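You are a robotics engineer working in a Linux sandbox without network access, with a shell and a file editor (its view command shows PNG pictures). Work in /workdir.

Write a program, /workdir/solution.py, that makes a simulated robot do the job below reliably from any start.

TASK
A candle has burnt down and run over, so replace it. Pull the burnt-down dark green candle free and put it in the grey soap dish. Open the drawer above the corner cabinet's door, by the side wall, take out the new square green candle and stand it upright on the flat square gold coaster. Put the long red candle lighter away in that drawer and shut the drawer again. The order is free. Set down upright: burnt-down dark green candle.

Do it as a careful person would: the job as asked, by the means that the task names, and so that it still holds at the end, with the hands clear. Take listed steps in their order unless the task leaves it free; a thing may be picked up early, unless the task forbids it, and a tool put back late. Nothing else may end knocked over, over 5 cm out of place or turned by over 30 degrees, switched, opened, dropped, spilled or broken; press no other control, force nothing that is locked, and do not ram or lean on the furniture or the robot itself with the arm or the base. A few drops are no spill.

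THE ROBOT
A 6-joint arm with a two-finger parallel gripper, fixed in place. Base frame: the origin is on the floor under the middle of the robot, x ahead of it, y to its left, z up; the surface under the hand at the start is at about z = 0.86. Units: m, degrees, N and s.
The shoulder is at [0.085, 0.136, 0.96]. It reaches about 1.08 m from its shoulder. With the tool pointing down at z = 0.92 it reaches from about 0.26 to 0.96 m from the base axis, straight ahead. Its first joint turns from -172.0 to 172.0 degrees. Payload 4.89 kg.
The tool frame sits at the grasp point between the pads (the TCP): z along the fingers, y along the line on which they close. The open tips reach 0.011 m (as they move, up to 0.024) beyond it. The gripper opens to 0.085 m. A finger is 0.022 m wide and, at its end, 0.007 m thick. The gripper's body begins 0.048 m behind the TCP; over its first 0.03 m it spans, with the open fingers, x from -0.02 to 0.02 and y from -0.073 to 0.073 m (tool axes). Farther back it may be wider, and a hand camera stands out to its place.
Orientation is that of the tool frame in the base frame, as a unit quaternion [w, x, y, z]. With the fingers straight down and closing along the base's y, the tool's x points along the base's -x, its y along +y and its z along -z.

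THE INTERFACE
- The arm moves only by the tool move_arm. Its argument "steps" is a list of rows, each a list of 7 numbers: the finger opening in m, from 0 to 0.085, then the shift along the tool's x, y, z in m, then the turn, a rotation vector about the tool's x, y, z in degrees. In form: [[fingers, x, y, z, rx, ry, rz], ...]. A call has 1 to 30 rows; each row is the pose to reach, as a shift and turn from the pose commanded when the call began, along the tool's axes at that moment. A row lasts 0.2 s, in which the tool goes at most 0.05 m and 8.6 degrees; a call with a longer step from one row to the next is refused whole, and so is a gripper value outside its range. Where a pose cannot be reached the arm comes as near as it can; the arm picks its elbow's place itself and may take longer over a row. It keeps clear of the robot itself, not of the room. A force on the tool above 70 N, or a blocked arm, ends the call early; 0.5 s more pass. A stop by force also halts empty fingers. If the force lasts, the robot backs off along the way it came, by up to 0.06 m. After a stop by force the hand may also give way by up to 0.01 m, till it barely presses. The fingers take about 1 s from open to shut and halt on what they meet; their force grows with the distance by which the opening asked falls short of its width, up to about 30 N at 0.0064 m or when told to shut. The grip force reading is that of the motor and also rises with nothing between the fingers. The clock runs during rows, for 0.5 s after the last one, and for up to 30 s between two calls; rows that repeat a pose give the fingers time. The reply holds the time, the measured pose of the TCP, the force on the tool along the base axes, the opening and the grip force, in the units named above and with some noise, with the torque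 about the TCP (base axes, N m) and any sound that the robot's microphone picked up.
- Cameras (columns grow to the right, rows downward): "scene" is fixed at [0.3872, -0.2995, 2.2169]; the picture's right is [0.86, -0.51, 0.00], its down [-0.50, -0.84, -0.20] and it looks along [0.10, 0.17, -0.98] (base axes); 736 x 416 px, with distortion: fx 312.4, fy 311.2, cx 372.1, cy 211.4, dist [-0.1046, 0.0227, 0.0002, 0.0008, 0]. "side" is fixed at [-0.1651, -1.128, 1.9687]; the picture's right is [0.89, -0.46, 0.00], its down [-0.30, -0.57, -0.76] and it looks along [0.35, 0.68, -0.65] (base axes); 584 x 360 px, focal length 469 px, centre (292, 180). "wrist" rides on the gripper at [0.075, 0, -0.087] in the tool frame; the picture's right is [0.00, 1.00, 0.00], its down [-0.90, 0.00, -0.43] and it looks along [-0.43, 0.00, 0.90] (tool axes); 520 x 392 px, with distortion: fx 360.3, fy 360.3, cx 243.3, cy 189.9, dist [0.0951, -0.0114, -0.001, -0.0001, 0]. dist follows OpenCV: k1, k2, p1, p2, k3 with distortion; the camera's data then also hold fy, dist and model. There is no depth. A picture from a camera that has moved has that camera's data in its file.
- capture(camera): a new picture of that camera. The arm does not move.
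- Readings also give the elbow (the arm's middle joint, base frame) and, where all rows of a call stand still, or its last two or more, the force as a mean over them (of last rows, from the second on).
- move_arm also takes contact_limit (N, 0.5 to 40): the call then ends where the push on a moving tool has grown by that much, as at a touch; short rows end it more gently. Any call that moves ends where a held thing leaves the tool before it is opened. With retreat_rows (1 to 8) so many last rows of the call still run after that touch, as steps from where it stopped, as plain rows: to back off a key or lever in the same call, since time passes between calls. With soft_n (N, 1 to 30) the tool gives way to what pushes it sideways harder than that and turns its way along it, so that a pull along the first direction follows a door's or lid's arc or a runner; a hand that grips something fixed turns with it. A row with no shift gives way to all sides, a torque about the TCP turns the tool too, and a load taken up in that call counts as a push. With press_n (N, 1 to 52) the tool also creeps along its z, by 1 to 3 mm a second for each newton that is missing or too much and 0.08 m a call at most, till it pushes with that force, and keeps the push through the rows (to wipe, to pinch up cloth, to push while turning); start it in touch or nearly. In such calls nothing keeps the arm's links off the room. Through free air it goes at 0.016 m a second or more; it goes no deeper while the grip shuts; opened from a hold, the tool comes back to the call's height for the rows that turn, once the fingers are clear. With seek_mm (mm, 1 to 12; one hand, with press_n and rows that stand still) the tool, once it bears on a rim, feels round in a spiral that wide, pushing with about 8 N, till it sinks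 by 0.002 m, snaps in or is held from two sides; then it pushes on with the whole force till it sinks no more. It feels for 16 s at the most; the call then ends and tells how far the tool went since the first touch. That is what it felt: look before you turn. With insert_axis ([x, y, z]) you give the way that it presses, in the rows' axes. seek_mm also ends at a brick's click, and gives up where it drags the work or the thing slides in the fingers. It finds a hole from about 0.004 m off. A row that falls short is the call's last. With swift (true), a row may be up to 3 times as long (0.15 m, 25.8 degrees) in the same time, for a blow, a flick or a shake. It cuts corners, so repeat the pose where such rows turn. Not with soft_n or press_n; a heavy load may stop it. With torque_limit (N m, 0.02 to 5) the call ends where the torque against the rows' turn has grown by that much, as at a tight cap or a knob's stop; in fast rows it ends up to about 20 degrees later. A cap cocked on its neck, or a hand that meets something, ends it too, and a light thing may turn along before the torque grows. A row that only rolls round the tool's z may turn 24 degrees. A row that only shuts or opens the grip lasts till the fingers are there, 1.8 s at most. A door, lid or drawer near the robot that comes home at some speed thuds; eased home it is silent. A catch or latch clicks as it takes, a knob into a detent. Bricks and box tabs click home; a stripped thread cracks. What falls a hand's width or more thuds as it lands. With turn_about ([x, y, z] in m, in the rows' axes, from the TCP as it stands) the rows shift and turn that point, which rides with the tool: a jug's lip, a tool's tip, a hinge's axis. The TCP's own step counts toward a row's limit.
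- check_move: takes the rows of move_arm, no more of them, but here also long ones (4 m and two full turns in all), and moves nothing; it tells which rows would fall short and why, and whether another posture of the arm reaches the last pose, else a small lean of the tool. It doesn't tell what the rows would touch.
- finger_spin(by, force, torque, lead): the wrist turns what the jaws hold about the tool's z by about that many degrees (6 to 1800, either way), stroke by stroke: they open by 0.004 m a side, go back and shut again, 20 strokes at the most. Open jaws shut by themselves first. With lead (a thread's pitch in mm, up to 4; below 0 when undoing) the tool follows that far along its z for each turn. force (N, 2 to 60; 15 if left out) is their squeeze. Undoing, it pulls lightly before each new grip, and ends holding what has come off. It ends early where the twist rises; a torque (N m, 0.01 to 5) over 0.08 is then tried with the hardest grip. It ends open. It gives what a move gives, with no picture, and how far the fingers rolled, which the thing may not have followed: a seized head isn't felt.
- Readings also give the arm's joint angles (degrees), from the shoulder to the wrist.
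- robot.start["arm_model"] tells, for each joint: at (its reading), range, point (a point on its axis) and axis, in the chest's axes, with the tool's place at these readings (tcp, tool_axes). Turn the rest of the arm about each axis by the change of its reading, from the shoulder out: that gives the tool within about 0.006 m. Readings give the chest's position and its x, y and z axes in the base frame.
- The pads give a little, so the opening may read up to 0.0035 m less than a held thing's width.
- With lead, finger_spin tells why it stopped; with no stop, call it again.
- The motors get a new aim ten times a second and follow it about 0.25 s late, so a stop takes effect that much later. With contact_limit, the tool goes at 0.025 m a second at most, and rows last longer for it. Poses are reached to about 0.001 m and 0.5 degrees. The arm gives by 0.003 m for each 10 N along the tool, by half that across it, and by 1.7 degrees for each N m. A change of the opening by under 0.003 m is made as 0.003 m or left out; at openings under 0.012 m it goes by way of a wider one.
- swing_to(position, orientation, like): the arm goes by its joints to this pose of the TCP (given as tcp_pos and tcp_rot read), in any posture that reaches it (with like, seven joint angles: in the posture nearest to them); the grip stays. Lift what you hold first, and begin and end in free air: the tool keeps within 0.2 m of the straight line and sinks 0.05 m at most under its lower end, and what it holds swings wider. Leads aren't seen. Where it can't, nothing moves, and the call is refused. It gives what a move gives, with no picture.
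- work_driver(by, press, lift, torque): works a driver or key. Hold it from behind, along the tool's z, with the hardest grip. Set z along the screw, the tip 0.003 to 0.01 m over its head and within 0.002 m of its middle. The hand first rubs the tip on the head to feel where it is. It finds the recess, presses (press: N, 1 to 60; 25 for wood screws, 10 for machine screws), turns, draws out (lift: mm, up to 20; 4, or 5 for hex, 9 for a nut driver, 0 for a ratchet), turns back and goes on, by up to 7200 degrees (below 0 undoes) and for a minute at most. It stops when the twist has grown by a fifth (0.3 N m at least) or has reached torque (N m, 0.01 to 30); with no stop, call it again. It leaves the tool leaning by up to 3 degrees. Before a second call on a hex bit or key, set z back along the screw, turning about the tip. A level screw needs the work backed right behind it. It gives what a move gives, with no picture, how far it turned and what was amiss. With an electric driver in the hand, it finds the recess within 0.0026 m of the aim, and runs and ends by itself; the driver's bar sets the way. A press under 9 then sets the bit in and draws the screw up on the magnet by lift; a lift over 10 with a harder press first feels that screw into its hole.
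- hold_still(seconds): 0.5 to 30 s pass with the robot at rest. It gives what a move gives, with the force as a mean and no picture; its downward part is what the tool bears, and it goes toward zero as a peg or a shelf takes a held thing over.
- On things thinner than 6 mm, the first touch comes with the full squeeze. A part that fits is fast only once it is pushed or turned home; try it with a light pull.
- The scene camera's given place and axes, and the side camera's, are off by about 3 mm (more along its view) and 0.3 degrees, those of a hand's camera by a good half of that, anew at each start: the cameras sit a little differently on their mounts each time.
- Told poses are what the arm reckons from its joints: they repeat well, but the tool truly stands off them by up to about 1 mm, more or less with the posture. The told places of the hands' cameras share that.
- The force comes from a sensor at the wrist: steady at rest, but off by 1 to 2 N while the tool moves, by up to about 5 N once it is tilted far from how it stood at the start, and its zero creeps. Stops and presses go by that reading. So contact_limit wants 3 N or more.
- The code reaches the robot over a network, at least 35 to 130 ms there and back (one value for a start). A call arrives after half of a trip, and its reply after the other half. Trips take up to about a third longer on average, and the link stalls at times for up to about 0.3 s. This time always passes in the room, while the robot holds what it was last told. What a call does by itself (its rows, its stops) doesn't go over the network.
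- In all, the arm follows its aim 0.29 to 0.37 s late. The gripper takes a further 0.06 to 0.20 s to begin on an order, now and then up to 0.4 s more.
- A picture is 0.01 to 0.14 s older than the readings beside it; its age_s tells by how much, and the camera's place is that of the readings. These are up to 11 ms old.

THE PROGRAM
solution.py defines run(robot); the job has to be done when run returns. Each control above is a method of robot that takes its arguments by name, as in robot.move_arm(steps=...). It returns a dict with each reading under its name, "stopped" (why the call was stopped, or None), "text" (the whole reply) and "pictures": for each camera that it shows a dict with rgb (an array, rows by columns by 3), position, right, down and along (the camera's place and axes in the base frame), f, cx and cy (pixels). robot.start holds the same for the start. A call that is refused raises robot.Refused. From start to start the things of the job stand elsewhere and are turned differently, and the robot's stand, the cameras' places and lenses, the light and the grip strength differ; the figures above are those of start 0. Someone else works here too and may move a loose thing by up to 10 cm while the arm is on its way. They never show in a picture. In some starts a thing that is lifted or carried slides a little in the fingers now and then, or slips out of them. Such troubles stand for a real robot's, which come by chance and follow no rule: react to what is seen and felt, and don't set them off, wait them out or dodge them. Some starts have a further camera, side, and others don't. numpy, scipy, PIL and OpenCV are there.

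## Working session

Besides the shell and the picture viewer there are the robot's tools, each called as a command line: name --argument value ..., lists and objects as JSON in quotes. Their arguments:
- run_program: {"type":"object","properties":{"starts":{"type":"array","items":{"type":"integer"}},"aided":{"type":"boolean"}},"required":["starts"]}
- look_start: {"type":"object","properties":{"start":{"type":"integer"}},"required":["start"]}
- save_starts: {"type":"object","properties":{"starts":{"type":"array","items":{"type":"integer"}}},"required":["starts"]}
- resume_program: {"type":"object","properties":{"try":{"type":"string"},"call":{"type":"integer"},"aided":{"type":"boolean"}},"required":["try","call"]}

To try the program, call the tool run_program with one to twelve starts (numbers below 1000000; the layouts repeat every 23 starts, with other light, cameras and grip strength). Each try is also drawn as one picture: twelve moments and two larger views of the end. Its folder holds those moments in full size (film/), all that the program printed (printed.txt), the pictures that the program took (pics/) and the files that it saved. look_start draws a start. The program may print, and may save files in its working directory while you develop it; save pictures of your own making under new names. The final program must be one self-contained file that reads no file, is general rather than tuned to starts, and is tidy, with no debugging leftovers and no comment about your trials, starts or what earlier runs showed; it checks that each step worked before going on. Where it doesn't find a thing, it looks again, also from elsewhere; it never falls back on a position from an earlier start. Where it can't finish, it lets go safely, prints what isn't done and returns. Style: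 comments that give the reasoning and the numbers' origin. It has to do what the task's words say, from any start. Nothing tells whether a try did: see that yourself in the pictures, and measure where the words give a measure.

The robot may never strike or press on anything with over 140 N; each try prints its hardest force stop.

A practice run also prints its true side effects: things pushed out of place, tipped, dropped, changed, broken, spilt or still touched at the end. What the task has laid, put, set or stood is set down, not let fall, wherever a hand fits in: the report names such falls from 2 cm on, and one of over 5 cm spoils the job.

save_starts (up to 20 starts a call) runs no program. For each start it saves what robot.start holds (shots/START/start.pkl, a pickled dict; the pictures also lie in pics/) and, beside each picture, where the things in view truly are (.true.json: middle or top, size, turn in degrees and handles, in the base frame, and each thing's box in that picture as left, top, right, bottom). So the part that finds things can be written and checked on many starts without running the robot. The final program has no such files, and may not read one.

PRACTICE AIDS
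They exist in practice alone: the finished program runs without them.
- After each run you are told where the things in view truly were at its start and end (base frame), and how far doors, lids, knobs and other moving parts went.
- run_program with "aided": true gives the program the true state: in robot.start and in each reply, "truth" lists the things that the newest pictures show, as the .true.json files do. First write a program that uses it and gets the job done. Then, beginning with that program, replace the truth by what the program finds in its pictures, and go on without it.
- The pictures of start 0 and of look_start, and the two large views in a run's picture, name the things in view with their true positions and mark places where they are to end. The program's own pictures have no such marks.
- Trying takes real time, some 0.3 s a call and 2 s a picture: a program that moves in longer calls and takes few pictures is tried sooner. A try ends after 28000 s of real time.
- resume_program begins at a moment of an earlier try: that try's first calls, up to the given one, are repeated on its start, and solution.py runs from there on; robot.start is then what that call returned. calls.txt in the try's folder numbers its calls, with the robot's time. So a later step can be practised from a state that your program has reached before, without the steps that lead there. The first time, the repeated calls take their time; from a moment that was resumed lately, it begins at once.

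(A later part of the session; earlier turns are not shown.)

run_program --starts '[3,13,14,15,16,17,18,19,20,21,22]' --aided true

```text
start 3: the program ran to its end; ended at 208 s after 116 calls; force stops 0; side effects: none; picture: runs/011_start3/film.png
truly, at the start (base frame, m): burnt-down candle middle [1.009, 0.412, 0.894], turned -81.0 degrees; soap dish middle [0.578, 0.303, 0.872], turned -87.0 degrees; corner cabinet drawer middle [0.887, 0.173, 0.737], slid to 0.0 (shut 0.0, open 0.615); candle coaster middle [1.008, 0.414, 0.861], turned -81.0 degrees; candle lighter middle [0.282, 0.52, 0.87], turned -157.0 degrees; vanity light switch middle [0.732, -0.378, 1.175], turned to 25.0 degrees (shut -25.0, open 25.0)
truly, at the end (base frame, m): burnt-down candle middle [0.578, 0.303, 0.901], turned -88.0 degrees; soap dish middle [0.578, 0.303, 0.872], turned -87.0 degrees; corner cabinet drawer middle [0.887, 0.173, 0.737], slid to -0.0 (shut 0.0, open 0.615); new square candle middle [1.01, 0.414, 0.897], turned -81.0 degrees; candle coaster middle [1.008, 0.414, 0.861], turned -81.0 degrees; candle lighter middle [0.862, 0.204, 0.729], turned 135.0 degrees; vanity light switch middle [0.732, -0.378, 1.175], turned to 25.0 degrees (shut -25.0, open 25.0)
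truly, parts that move: corner cabinet drawer slides from 0 (shut) to 615 (open) mm: 0 at the start, 0 to 398.1 on the way, -0 at the end; vanity light switch turns from -25 (shut) to 25 (open) degrees: 25 at the start, 25 to 25 on the way, 25 at the end; corner cabinet door turns from 0 (shut) to 108 (open) degrees: 0 at the start, 0 to 0 on the way, 0 at the end; lighter button slides from 0 (shut) to 5 (open) mm: -0 at the start, -0 to -0 on the way, -0 at the end; spray bottle trigger turns from 0 (shut) to 20 (open) degrees: -0 at the start, -0 to -0 on the way, -0 at the end; top vanity drawer slides from 0 (shut) to 615 (open) mm: 0 at the start, 0 to 0 on the way, 0 at the end; lighter safety slide slides from 0 (shut) to 10 (open) mm: 0 at the start, 0 to 0 on the way, 0 at the end; second vanity drawer slides from 0 (shut) to 615 (open) mm: 0 at the start, 0 to 0 on the way, 0 at the end

start 13: the program ran to its end; ended at 183 s after 113 calls; force stops 0; side effects: none; picture: runs/011_start13/film.png
truly, at the start (base frame, m): burnt-down candle middle [1.009, 0.342, 0.894], turned -81.0 degrees; soap dish middle [0.73, 0.065, 0.872], turned -165.0 degrees; corner cabinet drawer middle [0.887, 0.103, 0.737], slid to 0.0 (shut 0.0, open 0.615); candle coaster middle [1.008, 0.343, 0.861], turned -81.0 degrees; candle lighter middle [0.358, 0.36, 0.87], turned 80.0 degrees; vanity light switch middle [0.732, -0.449, 1.175], turned to 25.0 degrees (shut -25.0, open 25.0)
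truly, at the end (base frame, m): burnt-down candle middle [0.73, 0.066, 0.901], turned -164.0 degrees; soap dish middle [0.73, 0.065, 0.872], turned -165.0 degrees; corner cabinet drawer middle [0.887, 0.103, 0.737], slid to -0.0 (shut 0.0, open 0.615); new square candle middle [1.009, 0.343, 0.897], turned -84.0 degrees; candle coaster middle [1.008, 0.343, 0.861], turned -81.0 degrees; candle lighter middle [0.861, 0.132, 0.729], turned -45.0 degrees; vanity light switch middle [0.732, -0.449, 1.175], turned to 25.0 degrees (shut -25.0, open 25.0)
truly, parts that move: corner cabinet drawer slides from 0 (shut) to 615 (open) mm: 0 at the start, 0 to 398 on the way, -0 at the end; vanity light switch turns from -25 (shut) to 25 (open) degrees: 25 at the start, 25 to 25 on the way, 25 at the end; corner cabinet door turns from 0 (shut) to 108 (open) degrees: 0 at the start, 0 to 0 on the way, 0 at the end; lighter button slides from 0 (shut) to 5 (open) mm: -0 at the start, -0 to -0 on the way, -0 at the end; top vanity drawer slides from 0 (shut) to 615 (open) mm: 0 at the start, 0 to 0 on the way, 0 at the end; lighter safety slide slides from 0 (shut) to 10 (open) mm: 0 at the start, 0 to 0 on the way, 0 at the end; second vanity drawer slides from 0 (shut) to 615 (open) mm: 0 at the start, 0 to 0 on the way, 0 at the end; soap pump slides from 0 (shut) to 9 (open) mm: -0 at the start, -0 to -0 on the way, -0 at the end

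start 14: the program crashed; ended at 92 s after 65 calls; force stops 0; side effects: none; picture: runs/011_start14/film.png
truly, at the start (base frame, m): burnt-down candle middle [0.938, 0.271, 0.894], turned -81.0 degrees; soap dish middle [0.506, 0.033, 0.872], turned 25.0 degrees; corner cabinet drawer middle [0.817, 0.032, 0.737], slid to 0.0 (shut 0.0, open 0.615); candle coaster middle [0.938, 0.273, 0.861], turned -81.0 degrees; candle lighter middle [0.342, 0.304, 0.87], turned -84.0 degrees; vanity light switch middle [0.661, -0.519, 1.175], turned to 25.0 degrees (shut -25.0, open 25.0)
truly, at the end (base frame, m): burnt-down candle middle [0.938, 0.271, 0.894], turned -81.0 degrees; soap dish middle [0.506, 0.033, 0.872], turned 25.0 degrees; corner cabinet drawer middle [0.535, -0.25, 0.737], slid to 0.3982 (shut 0.0, open 0.615); new square candle middle [0.527, -0.409, 0.754], turned 144.0 degrees; candle coaster middle [0.938, 0.273, 0.861], turned -81.0 degrees; candle lighter middle [0.508, -0.22, 0.729], turned 135.0 degrees; corner cabinet drawer inside top [0.585, -0.199, 0.72], turned -45.0 degrees; bath oil cap middle [0.799, 0.247, 0.975], turned -80.0 degrees; wax drip middle [0.925, 0.309, 0.861], turned -81.0 degrees; wax slab middle [0.953, 0.214, 0.865], turned -81.0 degrees; wax lump middle [0.897, 0.234, 0.862], turned -81.0 degrees; face wash tube middle [0.849, 0.385, 0.935], turned 164.0 degrees; wax run middle [1.018, 0.274, 0.862], turned -81.0 degrees; bath oil bottle middle [0.799, 0.247, 0.919], turned -80.0 degrees; soap pump middle [0.755, 0.301, 1.003], slid to -0.0 (shut 0.0, open 0.009); toothbrush middle [0.864, 0.442, 0.959], turned -157.0 degrees
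truly, parts that move: corner cabinet drawer slides from 0 (shut) to 615 (open) mm: 0 at the start, 0 to 398.2 on the way, 398.2 at the end; vanity light switch turns from -25 (shut) to 25 (open) degrees: 25 at the start, 25 to 25 on the way, 25 at the end; corner cabinet door turns from 0 (shut) to 108 (open) degrees: 0 at the start, 0 to 0 on the way, 0 at the end; lighter button slides from 0 (shut) to 5 (open) mm: -0 at the start, -0 to -0 on the way, -0 at the end; top vanity drawer slides from 0 (shut) to 615 (open) mm: 0 at the start, 0 to 0 on the way, 0 at the end; lighter safety slide slides from 0 (shut) to 10 (open) mm: 0 at the start, 0 to 0 on the way, 0 at the end; soap pump slides from 0 (shut) to 9 (open) mm: -0 at the start, -0 to -0 on the way, -0 at the end
retry stub [-0.0834  0.5671  0.894 ] 0
Traceback (most recent call last):
  File "solution.py", line 298, in run
    h.travel((at_height(h.p,1.05),h.R),over(gate))
    ~~~~~~~~^^^^^^^^^^^^^^^^^^^^^^^^^^^^^^^^^^^^^^
  File "solution.py", line 150, in travel
    raise Trouble("a pose is out of reach")
<run_path>.Trouble: a pose is out of reach

start 15: the program ran to its end; ended at 186 s after 113 calls; force stops 0; side effects: none; picture: runs/011_start15/film.png
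truly, at the start (base frame, m): burnt-down candle middle [1.009, 0.412, 0.894], turned -81.0 degrees; soap dish middle [0.566, 0.248, 0.872], turned 59.0 degrees; corner cabinet drawer middle [0.887, 0.173, 0.737], slid to 0.0 (shut 0.0, open 0.615); candle coaster middle [1.008, 0.414, 0.861], turned -81.0 degrees; candle lighter middle [0.359, 0.463, 0.87], turned -97.0 degrees; vanity light switch middle [0.732, -0.378, 1.175], turned to 25.0 degrees (shut -25.0, open 25.0)
truly, at the end (base frame, m): burnt-down candle middle [0.567, 0.249, 0.901], turned -122.0 degrees; soap dish middle [0.566, 0.248, 0.872], turned 59.0 degrees; corner cabinet drawer middle [0.887, 0.173, 0.737], slid to 0.0008 (shut 0.0, open 0.615); new square candle middle [1.011, 0.413, 0.897], turned 99.0 degrees; candle coaster middle [1.008, 0.414, 0.861], turned -81.0 degrees; candle lighter middle [0.861, 0.203, 0.729], turned 135.0 degrees; vanity light switch middle [0.732, -0.378, 1.175], turned to 25.0 degrees (shut -25.0, open 25.0)
truly, parts that move: corner cabinet drawer slides from 0 (shut) to 615 (open) mm: 0 at the start, 0 to 397.6 on the way, 0.8 at the end; vanity light switch turns from -25 (shut) to 25 (open) degrees: 25 at the start, 25 to 25 on the way, 25 at the end; corner cabinet door turns from 0 (shut) to 108 (open) degrees: 0 at the start, 0 to 0 on the way, 0 at the end; lighter button slides from 0 (shut) to 5 (open) mm: -0 at the start, -0 to -0 on the way, -0 at the end; top vanity drawer slides from 0 (shut) to 615 (open) mm: 0 at the start, 0 to 0 on the way, 0 at the end; spray bottle trigger turns from 0 (shut) to 20 (open) degrees: -0 at the start, -0 to -0 on the way, -0 at the end; lighter safety slide slides from 0 (shut) to 10 (open) mm: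 0 at the start, 0 to 0 on the way, 0 at the end; second vanity drawer slides from 0 (shut) to 615 (open) mm: 0 at the start, 0 to 0 on the way, 0 at the end

start 16: the program ran to its end; ended at 173 s after 112 calls; force stops 0; side effects: none; picture: runs/011_start16/film.png
truly, at the start (base frame, m): burnt-down candle middle [1.009, 0.412, 0.894], turned -81.0 degrees; soap dish middle [0.361, 0.33, 0.872], turned -43.0 degrees; candle lighter middle [0.396, 0.514, 0.87], turned -55.0 degrees; lighter button middle [0.385, 0.53, 0.884], slid to -0.0 (shut 0.0, open 0.005); lighter safety slide middle [0.356, 0.571, 0.882], slid to 0.0 (shut 0.0, open 0.01); plastic scraper middle [0.657, 0.395, 0.867], turned -41.0 degrees; candle lid middle [0.651, 0.615, 0.923], turned -45.0 degrees; candle snuffer middle [0.476, 0.674, 0.877], turned 133.0 degrees; jar candle middle [0.651, 0.615, 0.893], turned -45.0 degrees; soap pump middle [0.826, 0.442, 1.003], slid to -0.0 (shut 0.0, open 0.009); mouthwash cap middle [0.802, 0.492, 0.97], turned -85.0 degrees; tealight holder middle [0.576, 0.697, 0.873], turned -45.0 degrees
truly, at the end (base frame, m): burnt-down candle middle [0.361, 0.331, 0.901], turned 136.0 degrees; soap dish middle [0.361, 0.33, 0.872], turned -43.0 degrees; corner cabinet drawer middle [0.887, 0.173, 0.737], slid to 0.0 (shut 0.0, open 0.615); new square candle middle [1.009, 0.414, 0.897], turned 9.0 degrees; candle coaster middle [1.008, 0.414, 0.861], turned -81.0 degrees; candle lighter middle [0.861, 0.204, 0.729], turned -45.0 degrees
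truly, parts that move: lighter button slides from 0 (shut) to 5 (open) mm: -0 at the start, -0 to -0 on the way, -0 at the end; lighter safety slide slides from 0 (shut) to 10 (open) mm: 0 at the start, 0 to 0 on the way, 0 at the end; soap pump slides from 0 (shut) to 9 (open) mm: -0 at the start, -0 to -0 on the way, -0 at the end; corner cabinet drawer slides from 0 (shut) to 615 (open) mm: 0 at the start, 0 to 398.1 on the way, 0 at the end; corner cabinet door turns from 0 (shut) to 108 (open) degrees: 0 at the start, 0 to 0 on the way, 0 at the end; spray bottle trigger turns from 0 (shut) to 20 (open) degrees: -0 at the start, -0 to -0 on the way, -0 at the end; top vanity drawer slides from 0 (shut) to 615 (open) mm: 0 at the start, 0 to 0 on the way, 0 at the end

start 17: the program ran to its end; ended at 215 s after 135 calls; force stops 0; side effects: none; picture: runs/011_start17/film.png
truly, at the start (base frame, m): burnt-down candle middle [0.938, 0.27, 0.894], turned -81.0 degrees; soap dish middle [0.557, -0.049, 0.872], turned 129.0 degrees; corner cabinet drawer middle [0.817, 0.032, 0.737], slid to 0.0 (shut 0.0, open 0.615); candle coaster middle [0.938, 0.272, 0.861], turned -81.0 degrees; candle lighter middle [0.332, 0.423, 0.87], turned 179.0 degrees; small dish middle [0.707, 0.148, 0.875], turned -45.0 degrees; plastic scraper middle [0.586, 0.254, 0.867], turned -41.0 degrees; bath oil cap middle [0.799, 0.246, 0.975], turned -80.0 degrees; soap pump middle [0.755, 0.3, 1.003], slid to -0.0 (shut 0.0, open 0.009); bath oil bottle middle [0.799, 0.246, 0.919], turned -80.0 degrees; mouthwash cap middle [0.732, 0.35, 0.97], turned -85.0 degrees; hand soap bottle middle [0.757, 0.301, 0.924], turned -72.0 degrees; hair dryer middle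 [0.923, 0.019, 0.883], turned -45.0 degrees; mouthwash bottle middle [0.732, 0.35, 0.918], turned -85.0 degrees
truly, at the end (base frame, m): burnt-down candle middle [0.557, -0.048, 0.901], turned -56.0 degrees; soap dish middle [0.557, -0.05, 0.872], turned 129.0 degrees; corner cabinet drawer middle [0.817, 0.032, 0.737], slid to -0.0 (shut 0.0, open 0.615); new square candle middle [0.937, 0.273, 0.897], turned -87.0 degrees; candle coaster middle [0.938, 0.272, 0.861], turned -81.0 degrees; candle lighter middle [0.79, 0.064, 0.729], turned -45.0 degrees
truly, parts that move: corner cabinet drawer slides from 0 (shut) to 615 (open) mm: 0 at the start, 0 to 398.2 on the way, -0 at the end; soap pump slides from 0 (shut) to 9 (open) mm: -0 at the start, -0 to -0 on the way, -0 at the end; corner cabinet door turns from 0 (shut) to 108 (open) degrees: 0 at the start, 0 to 0 on the way, 0 at the end; lighter button slides from 0 (shut) to 5 (open) mm: -0 at the start, -0 to -0 on the way, -0 at the end; spray bottle trigger turns from 0 (shut) to 20 (open) degrees: -0 at the start, -0 to -0 on the way, -0 at the end; lighter safety slide slides from 0 (shut) to 10 (open) mm: 0 at the start, 0 to 0 on the way, 0 at the end; top vanity drawer slides from 0 (shut) to 615 (open) mm: 0 at the start, 0 to 0 on the way, 0 at the end; second vanity drawer slides from 0 (shut) to 615 (open) mm: 0 at the start, 0 to 0 on the way, 0 at the end
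retry lighter [-0.5381  0.2185  0.87  ] 0

start 18: the program ran to its end; ended at 188 s after 113 calls; force stops 0; side effects: none; picture: runs/011_start18/film.png
truly, at the start (base frame, m): burnt-down candle middle [1.009, 0.2, 0.894], turned -81.0 degrees; soap dish middle [0.522, 0.123, 0.872], turned 152.0 degrees; corner cabinet drawer middle [0.887, -0.039, 0.737], slid to 0.0 (shut 0.0, open 0.615); candle coaster middle [1.008, 0.202, 0.861], turned -81.0 degrees; candle lighter middle [0.301, 0.307, 0.87], turned -123.0 degrees
truly, at the end (base frame, m): burnt-down candle middle [0.522, 0.123, 0.901], turned -29.0 degrees; soap dish middle [0.522, 0.123, 0.872], turned 152.0 degrees; corner cabinet drawer middle [0.887, -0.039, 0.737], slid to 0.0 (shut 0.0, open 0.615); new square candle middle [1.01, 0.202, 0.897], turned 10.0 degrees; candle coaster middle [1.008, 0.202, 0.861], turned -81.0 degrees; candle lighter middle [0.861, -0.008, 0.729], turned 135.0 degrees
truly, parts that move: corner cabinet drawer slides from 0 (shut) to 615 (open) mm: 0 at the start, 0 to 396.7 on the way, 0 at the end; corner cabinet door turns from 0 (shut) to 108 (open) degrees: 0 at the start, 0 to 0 on the way, 0 at the end; spray bottle trigger turns from 0 (shut) to 20 (open) degrees: -0 at the start, -0 to -0 on the way, -0 at the end; top vanity drawer slides from 0 (shut) to 615 (open) mm: 0 at the start, 0 to 0 on the way, 0 at the end; lighter button slides from 0 (shut) to 5 (open) mm: -0 at the start, -0 to -0 on the way, -0 at the end; lighter safety slide slides from 0 (shut) to 10 (open) mm: 0 at the start, 0 to 0 on the way, 0 at the end; soap pump slides from 0 (shut) to 9 (open) mm: -0 at the start, -0 to -0 on the way, -0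 at the end

start 19: the program ran to its end; ended at 194 s after 139 calls; force stops 0; side effects: none; picture: runs/011_start19/film.png
truly, at the start (base frame, m): burnt-down candle middle [0.572, 0.855, 0.894], turned -36.0 degrees; soap dish middle [0.234, 0.388, 0.872], turned 71.0 degrees; corner cabinet drawer middle [0.655, 0.6, 0.737], slid to 0.0 (shut 0.0, open 0.615); candle coaster middle [0.571, 0.856, 0.861], turned -36.0 degrees; candle lighter middle [-0.024, 0.451, 0.87], turned 166.0 degrees; plastic scraper middle [0.335, 0.594, 0.867], turned 4.0 degrees; small dish middle [0.495, 0.605, 0.875], turned 0.0 degrees; soap pump middle [0.422, 0.747, 1.003], slid to -0.0 (shut 0.0, open 0.009)
truly, at the end (base frame, m): burnt-down candle middle [0.234, 0.388, 0.901], turned 67.0 degrees; soap dish middle [0.234, 0.388, 0.872], turned 71.0 degrees; corner cabinet drawer middle [0.655, 0.6, 0.737], slid to 0.0 (shut 0.0, open 0.615); new square candle middle [0.571, 0.857, 0.897], turned -32.0 degrees; candle coaster middle [0.571, 0.856, 0.861], turned -36.0 degrees; candle lighter middle [-0.024, 0.451, 0.87], turned 166.0 degrees; vanity light switch middle [0.935, 0.1, 1.175], turned to 25.0 degrees (shut -25.0, open 25.0)
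truly, parts that move: corner cabinet drawer slides from 0 (shut) to 615 (open) mm: 0 at the start, 0 to 397.9 on the way, 0 at the end; soap pump slides from 0 (shut) to 9 (open) mm: -0 at the start, -0 to -0 on the way, -0 at the end; vanity light switch turns from -25 (shut) to 25 (open) degrees: 25 at the start, 25 to 25 on the way, 25 at the end; corner cabinet door turns from 0 (shut) to 108 (open) degrees: 0 at the start, 0 to 0 on the way, 0 at the end; lighter safety slide slides from 0 (shut) to 10 (open) mm: 0 at the start, 0 to 0 on the way, 0 at the end; lighter button slides from 0 (shut) to 5 (open) mm: -0 at the start, -0 to -0 on the way, -0 at the end; top vanity drawer slides from 0 (shut) to 615 (open) mm: 0 at the start, 0 to 0 on the way, 0 at the end; second vanity drawer slides from 0 (shut) to 615 (open) mm: 0 at the start, 0 to 0 on the way, 0 at the end
retry lighter [-0.679  0.163  0.87 ] 0
retry lighter [-0.679  0.163  0.87 ] 0
retry lighter [-0.679  0.163  0.87 ] 0

start 20: the program crashed; ended at 150 s after 95 calls; force stops 0; side effects: new candle was dropped, not set down; picture: runs/011_start20/film.png
truly, at the start (base frame, m): burnt-down candle middle [0.938, 0.342, 0.894], turned -81.0 degrees; soap dish middle [0.563, 0.04, 0.872], turned -75.0 degrees; corner cabinet drawer middle [0.817, 0.103, 0.737], slid to 0.0 (shut 0.0, open 0.615); candle coaster middle [0.938, 0.343, 0.861], turned -81.0 degrees; candle lighter middle [0.283, 0.49, 0.87], turned -166.0 degrees
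truly, at the end (base frame, m): burnt-down candle middle [0.564, 0.042, 0.901], turned 105.0 degrees; soap dish middle [0.563, 0.04, 0.872], turned -75.0 degrees; corner cabinet drawer middle [0.535, -0.179, 0.737], slid to 0.3979 (shut 0.0, open 0.615); new square candle middle [0.486, -0.336, 0.754], turned 108.0 degrees; candle coaster middle [0.938, 0.343, 0.861], turned -81.0 degrees; candle lighter middle [0.51, -0.147, 0.729], turned -45.0 degrees; corner cabinet drawer inside top [0.586, -0.128, 0.72], turned -45.0 degrees; tealight middle [0.416, -0.242, 0.728], turned -45.0 degrees; tealight middle [0.455, -0.203, 0.728], turned -45.0 degrees; tealight middle [0.377, -0.203, 0.728], turned -45.0 degrees; lighter button middle [0.496, -0.133, 0.744], slid to -0.0 (shut 0.0, open 0.005); tealight middle [0.416, -0.164, 0.728], turned -45.0 degrees; lighter safety slide middle [0.46, -0.098, 0.742], slid to 0.0 (shut 0.0, open 0.01); tealight middle [0.338, -0.164, 0.728], turned -45.0 degrees; tealight middle [0.377, -0.125, 0.728], turned -45.0 degrees
truly, parts that move: corner cabinet drawer slides from 0 (shut) to 615 (open) mm: 0 at the start, 0 to 398.4 on the way, 397.9 at the end; corner cabinet door turns from 0 (shut) to 108 (open) degrees: 0 at the start, 0 to 0 on the way, 0 at the end; lighter button slides from 0 (shut) to 5 (open) mm: -0 at the start, -0 to -0 on the way, -0 at the end; spray bottle trigger turns from 0 (shut) to 20 (open) degrees: -0 at the start, -0 to -0 on the way, -0 at the end; top vanity drawer slides from 0 (shut) to 615 (open) mm: 0 at the start, 0 to 0 on the way, 0 at the end; lighter safety slide slides from 0 (shut) to 10 (open) mm: 0 at the start, 0 to 0 on the way, 0 at the end; soap pump slides from 0 (shut)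 to 9 (open) mm: -0 at the start, -0 to -0 on the way, -0 at the end
STOP 146.2 stopped in row 8: the held thing left the tool; the commande
Traceback (most recent call last):
  File "solution.py", line 351, in run
    h.grip(0.08); h.look('wrist','newput'); h.line(*over(h.p+0.1*UP-0.02*heading(ga))); h.opening=0.085; h.look('wrist','newput'); show('new square candle'); show('candle coaster')
                                                    ~~~~^^^^^^^^^^^^^^^^^^^^^^^^^^^^^
  File "solution.py", line 296, in over
    def over(p): return ease(arm,p,R,side)
                        ~~~~^^^^^^^^^^^^^^
  File "solution.py", line 227, in ease
    raise Trouble('reach')
<run_path>.Trouble: reach

start 21: the program ran to its end; ended at 185 s after 116 calls; force stops 0; side effects: none; picture: runs/011_start21/film.png
truly, at the start (base frame, m): burnt-down candle middle [0.938, 0.342, 0.894], turned -81.0 degrees; soap dish middle [0.638, 0.077, 0.872], turned 49.0 degrees; corner cabinet drawer middle [0.817, 0.103, 0.737], slid to 0.0 (shut 0.0, open 0.615); candle coaster middle [0.938, 0.343, 0.861], turned -81.0 degrees; candle lighter middle [0.257, 0.475, 0.87], turned 139.0 degrees; small dish middle [0.707, 0.219, 0.875], turned -45.0 degrees; plastic scraper middle [0.586, 0.325, 0.867], turned -41.0 degrees; soap pump middle [0.755, 0.371, 1.003], slid to -0.0 (shut 0.0, open 0.009); bath oil cap middle [0.799, 0.317, 0.975], turned -80.0 degrees; mouthwash cap middle [0.731, 0.421, 0.97], turned -85.0 degrees; bath oil bottle middle [0.799, 0.317, 0.919], turned -80.0 degrees; hand soap bottle middle [0.757, 0.372, 0.924], turned -72.0 degrees; mouthwash bottle middle [0.731, 0.421, 0.918], turned -85.0 degrees; hair dryer middle [0.923,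 0.09, 0.883], turned -45.0 degrees
truly, at the end (base frame, m): burnt-down candle middle [0.637, 0.077, 0.901], turned -131.0 degrees; soap dish middle [0.638, 0.077, 0.872], turned 49.0 degrees; corner cabinet drawer middle [0.817, 0.103, 0.737], slid to -0.0 (shut 0.0, open 0.615); new square candle middle [0.939, 0.343, 0.897], turned -173.0 degrees; candle coaster middle [0.938, 0.343, 0.861], turned -81.0 degrees; candle lighter middle [0.791, 0.133, 0.729], turned -45.0 degrees; vanity light switch middle [0.661, -0.449, 1.175], turned to 25.0 degrees (shut -25.0, open 25.0)
truly, parts that move: corner cabinet drawer slides from 0 (shut) to 615 (open) mm: 0 at the start, 0 to 397.2 on the way, -0 at the end; soap pump slides from 0 (shut) to 9 (open) mm: -0 at the start, -0 to -0 on the way, -0 at the end; vanity light switch turns from -25 (shut) to 25 (open) degrees: 25 at the start, 25 to 25 on the way, 25 at the end; corner cabinet door turns from 0 (shut) to 108 (open) degrees: 0 at the start, 0 to 0 on the way, 0 at the end; top vanity drawer slides from 0 (shut) to 615 (open) mm: 0 at the start, 0 to 0 on the way, 0 at the end; lighter button slides from 0 (shut) to 5 (open) mm: -0 at the start, -0 to -0 on the way, -0 at the end; lighter safety slide slides from 0 (shut) to 10 (open) mm: 0 at the start, 0 to 0 on the way, 0 at the end

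start 22: the program ran to its end; ended at 213 s after 117 calls; force stops 0; side effects: none; picture: runs/011_start22/film.png
truly, at the start (base frame, m): burnt-down candle middle [0.938, 0.271, 0.894], turned -81.0 degrees; soap dish middle [0.312, 0.311, 0.872], turned 112.0 degrees; corner cabinet drawer middle [0.817, 0.032, 0.737], slid to 0.0 (shut 0.0, open 0.615); candle coaster middle [0.938, 0.273, 0.861], turned -81.0 degrees; candle lighter middle [0.357, 0.179, 0.87], turned -138.0 degrees; lighter safety slide middle [0.409, 0.225, 0.882], slid to 0.0 (shut 0.0, open 0.01); plastic scraper middle [0.586, 0.254, 0.867], turned -41.0 degrees; soap pump middle [0.755, 0.301, 1.003], slid to -0.0 (shut 0.0, open 0.009); small dish middle [0.707, 0.149, 0.875], turned -45.0 degrees; bath oil cap middle [0.799, 0.247, 0.975], turned -80.0 degrees; mouthwash cap middle [0.732, 0.35, 0.97], turned -85.0 degrees; hand soap bottle middle [0.757, 0.301, 0.924], turned -72.0 degrees
truly, at the end (base frame, m): burnt-down candle middle [0.311, 0.31, 0.901], turned 110.0 degrees; soap dish middle [0.312, 0.311, 0.872], turned 112.0 degrees; corner cabinet drawer middle [0.817, 0.032, 0.737], slid to 0.0 (shut 0.0, open 0.615); new square candle middle [0.938, 0.272, 0.897], turned -177.0 degrees; candle lighter middle [0.791, 0.063, 0.729], turned 135.0 degrees
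truly, parts that move: corner cabinet drawer slides from 0 (shut) to 615 (open) mm: 0 at the start, 0 to 398.3 on the way, 0 at the end; lighter safety slide slides from 0 (shut) to 10 (open) mm: 0 at the start, 0 to 0 on the way, 0 at the end; soap pump slides from 0 (shut) to 9 (open) mm: -0 at the start, -0 to -0 on the way, -0 at the end; corner cabinet door turns from 0 (shut) to 108 (open) degrees: 0 at the start, 0 to 0 on the way, 0 at the end; top vanity drawer slides from 0 (shut) to 615 (open) mm: 0 at the start, 0 to 0 on the way, 0 at the end; lighter button slides from 0 (shut) to 5 (open) mm: -0 at the start, -0 to -0 on the way, -0 at the end; second vanity drawer slides from 0 (shut) to 615 (open) mm: 0 at the start, 0 to 0 on the way, 0 at the end; floss lid turns from 0 (shut) to 120 (open) degrees: -0 at the start, -0 to -0 on the way, -0 at the end
```

```bash
cd /workdir && echo S14; grep -A32 '^far ' runs/011_start14/log.txt | cut -c1-220 | sed -n 9,26p; echo S19; sed -n 20,48p runs/011_start19/log.txt | cut -c1-330; echo S20; tail -32 runs/011_start20/log.txt | cut -c1-260
```

```text
S14
TRUE burnt-down candle [-0.0834  0.5671  0.894 ] (-81.0, 0) [0.0117 0.0004 0.0794]
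  move t 70.4 p [0.9341 0.2699 0.9154] q [  8.5  61.4  32.5 103.8  89.  173.5] F [-0.5, 0.3, 1.1] M [-0.06, -0.05, -0.01] w 0.0853 gf 0.1
  move t 72.1 p [0.9334 0.2706 0.8894] q [  8.5  61.5  36.2 108.1  88.9 174. ] F [0.1, -0.5, 1.4] M [0.06, 0.02, 0.01] w 0.0853 gf 0.0
  look 20 wrist stub4
  grip t 74.5 p [0.9332 0.2709 0.8898] q [  8.4  61.5  36.2 108.   88.6 174.2] F [0.3, -0.1, 0.9] M [-0.01, 0.03, -0.05] w 0.0619 gf 27.6
  look 21 wrist stubheld
TRUE burnt-down candle [-0.0834  0.5671  0.894 ] (-81.0, 0) [ 0.0054  0.0011 -0.0033]
  move t 76.0 p [0.9329 0.2707 0.8901] q [  8.5  61.5  36.1 107.8  88.8 174.2] F [-0.9, 0.2, -5.7] M [-0.08, 0.0, -0.3] w 0.0619 gf 27.5
  move t 77.5 p [0.9329 0.2708 0.8902] q [  8.5  61.5  36.  107.7  89.  174.3] F [-2.4, -0.3, -11.5] M [-0.19, -0.02, -0.32] w 0.0619 gf 26.9
  move t 79.0 p [0.9334 0.2714 0.8932] q [  8.6  61.4  35.9 107.6  89.1 174.6] F [0.1, 1.4, -15.3] M [-0.14, -0.13, -0.46] w 0.0609 gf 25.0
  move t 80.8 p [0.9344 0.2723 0.9044] q [  8.5  61.   35.3 107.1  88.7 174.2] F [2.6, 6.7, -4.6] M [-0.14, -0.05, -0.32] w 0.0551 gf 25.8
  move t 82.3 p [0.9345 0.2722 0.9047] q [  8.4  60.9  35.2 107.   88.4 174.4] F [3.2, 6.3, -8.6] M [-0.02, -0.04, -0.25] w 0.0547 gf 26.9
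  move t 83.8 p [0.9349 0.272  0.9065] q [  8.4  60.9  35.1 106.8  88.3 174.7] F [4.3, 4.4, -10.6] M [0.14, -0.17, -0.37] w 0.0541 gf 23.7
  move t 85.6 p [0.9376 0.2653 0.9214] q [  8.2  60.5  34.  105.9  89.4 173.6] F [-0.1, -0.1, 0.6] M [0.02, -0.01, -0.03] w 0.0 gf 23.3 stopped in row 4: the held thing left the tool; the commanded pose is now the measur
  move t 87.0 p [0.9373 0.2663 0.9214] q [  8.3  60.7  33.5 105.4  89.3 173.7] F [0.4, -1.0, 1.2] M [0.12, 0.08, 0.01] w 0.0 gf 22.8
  move t 88.3 p [0.9328 0.2697 1.0004] q [  8.4  62.1  18.6  90.7  88.7 173.5] F [-0.5, -0.2, 0.5] M [0.02, -0.05, -0.02] w 0.0 gf 22.5
  look 22 wrist stubheld
TRUE burnt-down candle [-0.0834  0.5671  0.894 ] (-81.0, 0) [-0.0132  0.0005  0.1057]
S19
  look 7 wrist drawer2
  move t 35.4 p [0.2579 0.2901 1.0786] q [  33.5  -22.9  117.4   94.5   90.2 -103.7] F [0.4, 0.2, 0.4] M [0.01, 0.05, 0.01] w 0.0497 gf 0.1 out of reach, approached as far as the arm can: row 13 (row 13: the arm would meet the robot's body; short by 0.023 m and 2.0 degrees)
  look 8 wrist lighter
TRUE candle lighter [-0.679  0.163  0.87 ] (166.0, 0) [-0.3168  0.0729  0.2078]
  move t 36.5 p [0.2582 0.29   1.0786] q [  33.4  -22.9  117.4   94.4   90.1 -103.8] F [0.3, -0.2, 0.2] M [0.06, 0.05, 0.01] w 0.0497 gf 0.0 out of reach, approached as far as the arm can: row 1 (row 1: the arm would meet the robot's body; short by 0.039 m and 4.0 degrees)
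  look 9 wrist lighter
TRUE candle lighter [-0.679  0.163  0.87 ] (166.0, 0) [-0.3164  0.0739  0.2085]
  move t 37.5 p [0.2582 0.29   1.0787] q [  33.4  -22.9  117.4   94.4   90.2 -103.8] F [0.2, -0.2, 0.0] M [0.07, 0.03, 0.01] w 0.0497 gf 0.0 out of reach, approached as far as the arm can: row 1 (row 1: the arm would meet the robot's body; short by 0.029 m and 0.0 degrees)
  look 10 wrist lighter
TRUE candle lighter [-0.679  0.163  0.87 ] (166.0, 0) [-0.3166  0.0733  0.2086]
  move t 38.5 p [0.2582 0.29   1.0786] q [  33.4  -22.9  117.4   94.4   90.2 -103.8] F [0.2, 0.1, 0.3] M [0.02, 0.03, 0.01] w 0.0497 gf 0.1 out of reach, approached as far as the arm can: row 1 (row 1: the arm would meet the robot's body; short by 0.029 m and 0.0 degrees)
  look 11 wrist lighter
TRUE candle lighter [-0.679  0.163  0.87 ] (166.0, 0) [-0.3166  0.0733  0.2085]
  grip t 40.5 p [0.2582 0.29   1.0787] q [  33.4  -22.9  117.4   94.4   90.2 -103.8] F [0.1, 0.0, 0.3] M [0.03, 0.01, 0.01] w 0.0 gf 29.4
  look 12 wrist lighterheld
TRUE candle lighter [-0.679  0.163  0.87 ] (166.0, 0) [-0.3166  0.0733  0.2086]
  move t 41.5 p [0.258  0.2902 1.0858] q [  33.4  -23.   116.4   93.3   90.2 -103.8] F [0.3, 0.1, 0.0] M [0.05, 0.04, -0.01] w 0.0 gf 29.3 out of reach, approached as far as the arm can: row 1 (row 1: the arm would meet the robot's body; short by 0.012 m and 0.0 degrees)
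  look 13 wrist lighterheld
TRUE candle lighter [-0.679  0.163  0.87 ] (166.0, 0) [-0.3163  0.0733  0.2157]
  grip t 43.5 p [0.258  0.2902 1.0859] q [  33.4  -23.   116.4   93.3   90.2 -103.8] F [0.3, 0.1, 0.1] M [0.04, 0.04, -0.01] w 0.0457 gf 0.1
  look 14 wrist lighterput
TRUE candle lighter [-0.679  0.163  0.87 ] (166.0, 0) [-0.3162  0.0739  0.2158]
  look 15 scene lighterput
  move t 45.4 p [0.258  0.2902 1.0859] q [  33.4  -23.   116.4   93.3   90.2 -103.8] F [0.2, 0.1, 0.3] M [0.05, 0.03, -0.01] w 0.0504 gf 0.0 out of reach, approached as far as the arm can: row 1 (row 1: the arm would meet the robot's body; short by 0.039 m and 4.0 degrees)
  look 16 wrist lighter
TRUE candle lighter [-0.679  0.163  0.87 ] (166.0, 0) [-0.3162  0.0739  0.2158]
  move t 46.7 p [0.258  0.2903 1.0859] q [  33.4  -23.   116.4   93.3   90.1 -103.8] F [0.3, 0.1, 0.2] M [0.04, 0.03, -0.01] w 0.0504 gf 0.1 out of reach, approached as far as the arm can: row 1 (row 1: the arm would meet the robot's body; short by 0.039 m and 4.0 degrees)
  look 17 wrist lighter
TRUE candle lighter [-0.679  0.163  0.87 ] (166.0, 0) [-0.3161  0.074   0.2158]
S20
TRUE burnt-down candle [-0.1358  0.0905  0.901 ] (105.0, 0) [-0.0177  0.0011  0.1175]
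TRUE soap dish [-0.1351  0.0884  0.872 ] (-75.0, 0) [-0.0213 -0.0005  0.1463]
  look 27 scene stubput
far 7.0 10
  move t 126.8 p [0.8144 0.212  1.0427] q [   6.2   34.4   62.8  108.1   91.2 -173.1] F [-0.3, 0.6, 0.2] M [-0.09, -0.05, -0.03] w 0.0852 gf 0.1
  move t 128.6 p [0.9158 0.3405 1.0324] q [  13.5   63.4   12.4   88.6   90.6 -173.4] F [-0.2, 0.3, 0.2] M [-0.04, -0.02, -0.03] w 0.0852 gf 0.1
  look 28 wrist coaster
TRUE candle coaster [-0.0841  0.5678  0.861 ] (-81.0, 0) [-0.0162  0.0027  0.1721]
  move t 131.1 p [0.7587 0.1437 1.0507] q [   1.2   24.5   76.7  111.3   91.2 -174.1] F [0.0, 0.5, -0.2] M [-0.06, 0.01, -0.04] w 0.0852 gf 0.0
[(108, np.float64(0.0256)), (198, np.float64(0.0502)), (288, np.float64(0.0339)), (378, np.float64(0.0395))]
  move t 135.0 p [ 0.4836 -0.3363  0.999 ] q [ -51.     4.6  109.7  123.3   93.8 -159. ] F [-0.3, 0.9, 0.4] M [-0.12, -0.03, -0.02] w 0.0852 gf 0.0
  look 29 wrist new
TRUE new square candle [ 0.0792 -0.2333  0.754 ] (108.0, 0) [-0.0379 -0.0036  0.2421]
[(108, np.float64(0.0263)), (198, np.float64(0.0508)), (288, np.float64(0.0346)), (378, np.float64(0.0401))]
  move t 136.9 p [ 0.4863 -0.3354  0.8692] q [ -51.    15.6  119.7  144.9   93.3 -159.4] F [-0.3, 1.1, 0.0] M [-0.16, -0.03, -0.02] w 0.0852 gf 0.1
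  look 30 wrist new
TRUE new square candle [ 0.0792 -0.2333  0.754 ] (108.0, 0) [-0.0166  0.0012  0.1141]
  move t 138.2 p [ 0.4863 -0.3359  0.8194] q [ -50.8   21.6  121.4  152.2   93.8 -159.3] F [-0.3, 0.8, 0.4] M [-0.09, -0.05, -0.02] w 0.0804 gf 0.0
  look 31 wrist new
TRUE new square candle [ 0.0792 -0.2333  0.754 ] (108.0, 0) [-0.0081 -0.0001  0.065 ]
  move t 141.6 p [ 0.4871 -0.3364  0.7589] q [ -50.7   29.9  122.8  162.2   93.9 -158.7] F [-0.2, 1.1, 0.3] M [-0.15, -0.03, -0.03] w 0.0804 gf 0.2
  look 32 wrist new
TRUE new square candle [ 0.0792 -0.2333  0.754 ] (108.0, 0) [0.0015 0.0009 0.0053]
  grip t 143.5 p [ 0.4861 -0.3368  0.7591] q [ -50.9   29.8  122.8  162.1   93.6 -158.9] F [-0.6, 0.8, 0.3] M [-0.13, -0.08, 0.0] w 0.0615 gf 40.3
  look 33 wrist newheld
TRUE new square candle [ 0.0799 -0.2326  0.754 ] (108.0, 0) [ 0.0017 -0.0011  0.0055]
  move t 146.2 p [ 0.4859 -0.3362  0.9802] q [ -51.     5.9  111.5  126.7   93.5 -159.5] F [-0.3, 0.7, -0.2] M [-0.11, -0.04, -0.05] w 0.0423 gf 1.4 heard: thud stopped in row 8: the held thing left the tool; the commanded pose is now the measured one
  look 34 wrist newheld
TRUE new square candle [ 0.0764 -0.2319  0.754 ] (108.0, 0) [-0.0392 -0.0003  0.2228]
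  grip t 147.4 p [ 0.4859 -0.3362  0.9802] q [ -51.     5.9  111.5  126.7   93.5 -159.5] F [-0.1, 0.9, -0.5] M [-0.14, -0.02, -0.06] w 0.0 gf 32.5
  grip t 149.6 p [ 0.4859 -0.3362  0.9802] q [ -51.     5.9  111.5  126.7   93.5 -159.5] F [-0.1, 0.8, -0.8] M [-0.13, -0.03, -0.06] w 0.0801 gf 0.1
  look 35 wrist newput
```

```bash
cd /workdir && for r in runs/01[01]_*; do echo -n "$r "; python3 - $r <<'E'
import sys,re
L=open(sys.argv[1]+'/log.txt').read().split('\n')
i=[k for k,l in enumerate(L) if 'stub4' in l][0]
o=[]
for l in L[i:i+14]:
    m=re.search(r'p \[\s*\S+\s+\S+\s+(\S+?)\s*\].*F \[(.*?)\].* w (\S+) gf (\S+)',l)
    if m: o.append((float(m[1]),float(m[2].split(',')[2]),float(m[3]),float(m[4])))
print('gf',o[0][3],' '.join(f'{(z-o[0][0])*1000:.0f}/{f:.0f}/{w*1000:.0f}' for z,f,w,g in o))
E
done; grep -h 'TRUE new square' runs/01[01]_*/log.txt | awk '$0~/0.754/' | cut -c24-66 | uniq
```

```text
runs/010_start0 gf 29.5 0/0/62 0/-3/62 0/-8/62 0/-12/62 1/-17/62 14/-1/61 18/-1/61 20/-1/61 24/-1/61 109/-1/61
runs/010_start1 gf 37.1 0/3/61 0/-2/61 0/-6/61 0/-10/61 0/-14/61 0/-17/61 17/-0/61 20/-0/61 23/-0/61 108/0/61
runs/010_start10 gf 22.2 0/1/62 0/-2/62 0/-6/62 0/-9/62 11/0/61 14/-1/61 17/-0/61 20/-0/61 23/-1/61 111/0/61
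runs/010_start11 gf 31.5 0/2/62 0/-3/62 0/-7/62 1/-10/62 4/-11/60 5/-15/60 6/-17/59 20/-0/55 23/-0/55 110/-1/55
runs/010_start12 gf 30.3 0/2/62 -0/-5/62 0/-12/62 7/-1/61 9/-3/61 13/-2/61 17/-2/61 19/-2/61 23/-2/61 109/-2/61
runs/010_start2 gf 30.5 0/1/61 0/-3/61 0/-8/61 0/-12/61 1/-17/61 2/-20/60 17/-2/60 20/-1/60 23/-2/60 110/-1/60
runs/010_start4 gf 24.0 0/3/61 0/-1/61 0/-5/61 0/-7/61 1/-12/61 14/1/61 16/-0/61 19/0/61 23/-0/61 110/1/61
runs/010_start5 gf 25.8 0/2/61 0/-2/61 0/-6/61 0/-11/61 0/-14/61 2/-18/60 17/-0/60 20/-0/60 22/-1/60 109/-1/60
runs/010_start6 gf 31.0 0/-1/61 0/-5/61 0/-9/61 0/-14/61 0/-16/61 1/-21/61 1/-24/61 20/-2/61 24/-2/61 110/-2/61
runs/010_start7 gf 24.8 0/2/62 0/-2/62 0/-8/62 1/-12/61 2/-13/61 14/-0/56 14/-5/56 14/-10/56 17/-10/54 75/1/7
runs/010_start8 gf 28.4 0/-0/62 0/-3/62 0/-9/61 0/-12/61 12/-2/61 14/-2/61 17/-1/61 20/-2/61 23/-2/61 109/-2/61
runs/010_start9 gf 28.0 0/-0/61 0/-5/61 0/-8/61 0/-12/61 1/-16/61 1/-20/61 17/-1/61 20/-1/61 24/-2/61 109/-2/61
runs/011_start13 gf 28.2 0/1/62 0/-2/61 0/-6/61 1/-11/61 11/-0/61 14/0/61 17/-0/61 20/-0/61 23/-0/61 110/-1/61
runs/011_start14 gf 27.6 0/1/62 0/-6/62 0/-12/62 3/-15/61 15/-5/55 15/-9/55 17/-11/54 32/1/0 32/1/0 111/0/0
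runs/011_start15 gf 37.8 0/2/61 0/-3/61 0/-7/61 0/-11/61 0/-14/61 0/-18/60 0/-22/60 0/-26/60 23/-1/60 109/-1/60
runs/011_start16 gf 24.7 0/1/61 0/-2/61 0/-6/61 0/-9/61 0/-13/61 1/-17/61 18/-0/61 20/-0/61 23/-1/61 109/-0/61
runs/011_start17 gf 40.3 0/0/62 0/-5/62 0/-9/62 0/-14/62 0/-19/62 1/-21/61 18/-1/61 21/-1/61 24/-1/61 109/-2/61
runs/011_start18 gf 31.0 0/0/61 0/-3/61 0/-7/61 0/-11/61 0/-15/61 0/-20/60 18/-0/60 21/-1/60 24/-0/60 109/-1/60
runs/011_start19 gf 38.7 0/0/61 0/-4/61 0/-9/61 0/-13/61 0/-16/61 0/-18/61 17/-1/61 20/-1/61 23/-1/61 109/-1/61
runs/011_start20 gf 39.9 0/0/61 0/-7/61 0/-13/61 0/-21/61 12/-1/61 15/-1/61 18/-1/61 21/-1/61 24/-1/61 110/-1/61
runs/011_start21 gf 21.8 0/2/62 0/-3/61 0/-7/61 0/-12/61 0/-17/61 14/-0/61 17/-1/61 20/-1/61 23/-1/61 110/-1/61
runs/011_start22 gf 38.0 0/2/62 0/-2/62 0/-7/62 0/-12/62 12/0/61 14/-0/61 17/-0/61 20/-1/61 23/-1/61 109/0/61
runs/011_start3 gf 27.4 0/-1/61 0/-6/61 0/-13/61 0/-18/60 9/-2/60 14/-2/60 17/-2/60 21/-2/60 23/-1/60 110/-1/60
[ 0.0919 -0.2418  0.754 ] (107.0, 0) [-0.17
[ 0.0919 -0.2418  0.754 ] (107.0, 0) [-0.04
[ 0.0919 -0.2418  0.754 ] (107.0, 0) [-0.01
[ 0.0919 -0.2418  0.754 ] (107.0, 0) [-0.00
[ 0.0919 -0.2418  0.754 ] (107.0, 0) [ 0.00
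[ 0.0438 -0.2206  0.754 ] (-86.0, 0) [-0.12
[ 0.0438 -0.2206  0.754 ] (-86.0, 0) [-0.08
[ 0.0438 -0.2206  0.754 ] (-86.0, 0) [-0.03
[ 0.0438 -0.2206  0.754 ] (-86.0, 0) [-0.01
[ 0.0438 -0.2206  0.754 ] (-86.0, 0) [0.001
[ 0.1605 -0.2171  0.754 ] (135.0, 0) [-0.24
[ 0.1605 -0.2171  0.754 ] (135.0, 0) [-0.10
[ 0.1605 -0.2171  0.754 ] (135.0, 0) [-0.04
[ 0.1605 -0.2171  0.754 ] (135.0, 0) [-0.02
[ 0.1605 -0.2171  0.754 ] (135.0, 0) [-0.00
[ 0.1612 -0.2178  0.754 ] (135.0, 0) [-0.00
[ 0.0325 -0.2602  0.754 ] (91.0, 0) [-0.111
[ 0.0325 -0.2602  0.754 ] (91.0, 0) [-0.061
[ 0.0325 -0.2602  0.754 ] (91.0, 0) [-0.027
[ 0.0325 -0.2602  0.754 ] (91.0, 0) [-0.014
[ 0.0325 -0.2602  0.754 ] (91.0, 0) [ 0.001
[ 0.0332 -0.2595  0.754 ] (91.0, 0) [ 0.001
[ 0.1718 -0.2524  0.754 ] (-123.0, 0) [-0.2
[ 0.1718 -0.2524  0.754 ] (-123.0, 0) [-0.1
[ 0.1718 -0.2524  0.754 ] (-123.0, 0) [-0.0
[ 0.1718 -0.2524  0.754 ] (-123.0, 0) [0.00
[ 0.0311 -0.2319  0.754 ] (-66.0, 0) [-0.10
[ 0.0311 -0.2319  0.754 ] (-66.0, 0) [-0.06
[ 0.0311 -0.2319  0.754 ] (-66.0, 0) [-0.02
[ 0.0311 -0.2319  0.754 ] (-66.0, 0) [-0.01
[ 0.0311 -0.2319  0.754 ] (-66.0, 0) [0.001
[ 0.0919 -0.2107  0.754 ] (-41.0, 0) [-0.17
[ 0.0919 -0.2107  0.754 ] (-41.0, 0) [-0.10
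[ 0.0919 -0.2107  0.754 ] (-41.0, 0) [-0.04
[ 0.0919 -0.2107  0.754 ] (-41.0, 0) [-0.02
[ 0.0919 -0.2107  0.754 ] (-41.0, 0) [0.000
[ 0.0926 -0.2114  0.754 ] (-41.0, 0) [ 0.00
[ 0.1011 -0.2638  0.754 ] (144.0, 0) [-0.18
[ 0.1011 -0.2638  0.754 ] (144.0, 0) [-0.06
[ 0.1011 -0.2638  0.754 ] (144.0, 0) [-0.02
[ 0.1011 -0.2638  0.754 ] (144.0, 0) [-0.01
[ 0.1011 -0.2638  0.754 ] (144.0, 0) [0.002
[ 0.1018 -0.2645  0.754 ] (144.0, 0) [ 0.00
[ 0.1612 -0.1881  0.754 ] (174.0, 0) [-0.23
[ 0.1612 -0.1881  0.754 ] (174.0, 0) [-0.13
[ 0.1612 -0.1881  0.754 ] (174.0, 0) [-0.06
[ 0.1612 -0.1881  0.754 ] (174.0, 0) [-0.03
[ 0.1612 -0.1881  0.754 ] (174.0, 0) [-0.00
[ 0.1626 -0.1867  0.754 ] (174.0, 0) [ 0.00
[ 0.164  -0.2588  0.754 ] (-101.0, 0) [-0.2
[ 0.1336 -0.2001  0.754 ] (-18.0, 0) [-0.21
[ 0.1336 -0.2001  0.754 ] (-18.0, 0) [-0.10
[ 0.1336 -0.2001  0.754 ] (-18.0, 0) [-0.04
[ 0.1336 -0.2001  0.754 ] (-18.0, 0) [-0.02
[ 0.1336 -0.2001  0.754 ] (-18.0, 0) [ 0.00
[ 0.046 -0.216  0.754] (-115.0, 0) [-0.1263
[ 0.046 -0.216  0.754] (-115.0, 0) [-0.0736
[ 0.046 -0.216  0.754] (-115.0, 0) [-0.0321
[ 0.046 -0.216  0.754] (-115.0, 0) [-0.0176
[ 0.046 -0.216  0.754] (-115.0, 0) [ 0.0015
[ 0.046 -0.216  0.754] (-115.0, 0) [ 0.0016
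[ 0.1485 -0.2249  0.754 ] (-152.0, 0) [-0.2
[ 0.1485 -0.2249  0.754 ] (-152.0, 0) [-0.1
[ 0.1485 -0.2249  0.754 ] (-152.0, 0) [-0.0
[ 0.1485 -0.2249  0.754 ] (-152.0, 0) [0.00
[ 0.1068 -0.2044  0.754 ] (144.0, 0) [-0.18
[ 0.1612 -0.2022  0.754 ] (6.0, 0) [-0.2419
[ 0.1612 -0.2022  0.754 ] (6.0, 0) [-0.139 
[ 0.1612 -0.2022  0.754 ] (6.0, 0) [-0.0643
[ 0.1612 -0.2022  0.754 ] (6.0, 0) [-0.0356
[ 0.1612 -0.2022  0.754 ] (6.0, 0) [ 0.0006
[ 0.1626 -0.2036  0.754 ] (6.0, 0) [ 0.0014
[ 0.1329 -0.1768  0.754 ] (-130.0, 0) [-0.2
[ 0.1329 -0.1768  0.754 ] (-130.0, 0) [-0.1
[ 0.1329 -0.1768  0.754 ] (-130.0, 0) [-0.0
[ 0.1329 -0.1768  0.754 ] (-130.0, 0) [0.00
[ 0.1761 -0.2411  0.754 ] (-122.0, 0) [-0.2
[ 0.1761 -0.2411  0.754 ] (-122.0, 0) [-0.0
[ 0.1761 -0.2411  0.754 ] (-122.0, 0) [0.00
[ 0.1754 -0.2404  0.754 ] (-122.0, 0) [ 0.0
[ 0.1096 -0.2496  0.754 ] (-128.0, 0) [-0.1
[ 0.1096 -0.2496  0.754 ] (-128.0, 0) [-0.0
[ 0.1096 -0.2496  0.754 ] (-128.0, 0) [ 0.0
[ 0.1089 -0.2503  0.754 ] (-128.0, 0) [0.00
[ 0.116 -0.267  0.754] (-180.0, 0) [-0.1956
[ 0.116 -0.267  0.754] (-180.0, 0) [-0.0893
[ 0.116 -0.267  0.754] (-180.0, 0) [-0.0405
[ 0.116 -0.267  0.754] (-180.0, 0) [-0.0221
[ 0.116 -0.267  0.754] (-180.0, 0) [ 0.0011
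[ 0.116 -0.267  0.754] (-180.0, 0) [0.0011 
[ 0.0785 -0.2341  0.754 ] (108.0, 0) [-0.15
[ 0.0792 -0.2333  0.754 ] (108.0, 0) [-0.03
[ 0.0792 -0.2333  0.754 ] (108.0, 0) [-0.01
[ 0.0792 -0.2333  0.754 ] (108.0, 0) [-0.00
[ 0.0792 -0.2333  0.754 ] (108.0, 0) [0.001
[ 0.0799 -0.2326  0.754 ] (108.0, 0) [ 0.00
[ 0.0764 -0.2319  0.754 ] (108.0, 0) [-0.03
[ 0.0735 -0.2659  0.754 ] (10.0, 0) [-0.153
[ 0.0735 -0.2659  0.754 ] (10.0, 0) [-0.039
[ 0.0735 -0.2659  0.754 ] (10.0, 0) [-0.017
[ 0.0735 -0.2659  0.754 ] (10.0, 0) [-0.008
[ 0.0735 -0.2659  0.754 ] (10.0, 0) [0.002 
[ 0.1541 -0.2489  0.754 ] (174.0, 0) [-0.23
[ 0.1541 -0.2489  0.754 ] (174.0, 0) [-0.03
[ 0.1541 -0.2489  0.754 ] (174.0, 0) [-0.01
[ 0.1541 -0.2489  0.754 ] (174.0, 0) [-0.00
[ 0.1541 -0.2489  0.754 ] (174.0, 0) [ 0.00
[ 0.152  -0.1888  0.754 ] (-119.0, 0) [-0.2
[ 0.152  -0.1888  0.754 ] (-119.0, 0) [-0.1
[ 0.152  -0.1888  0.754 ] (-119.0, 0) [-0.0
[ 0.1541 -0.1881  0.754 ] (-119.0, 0) [0.00
```

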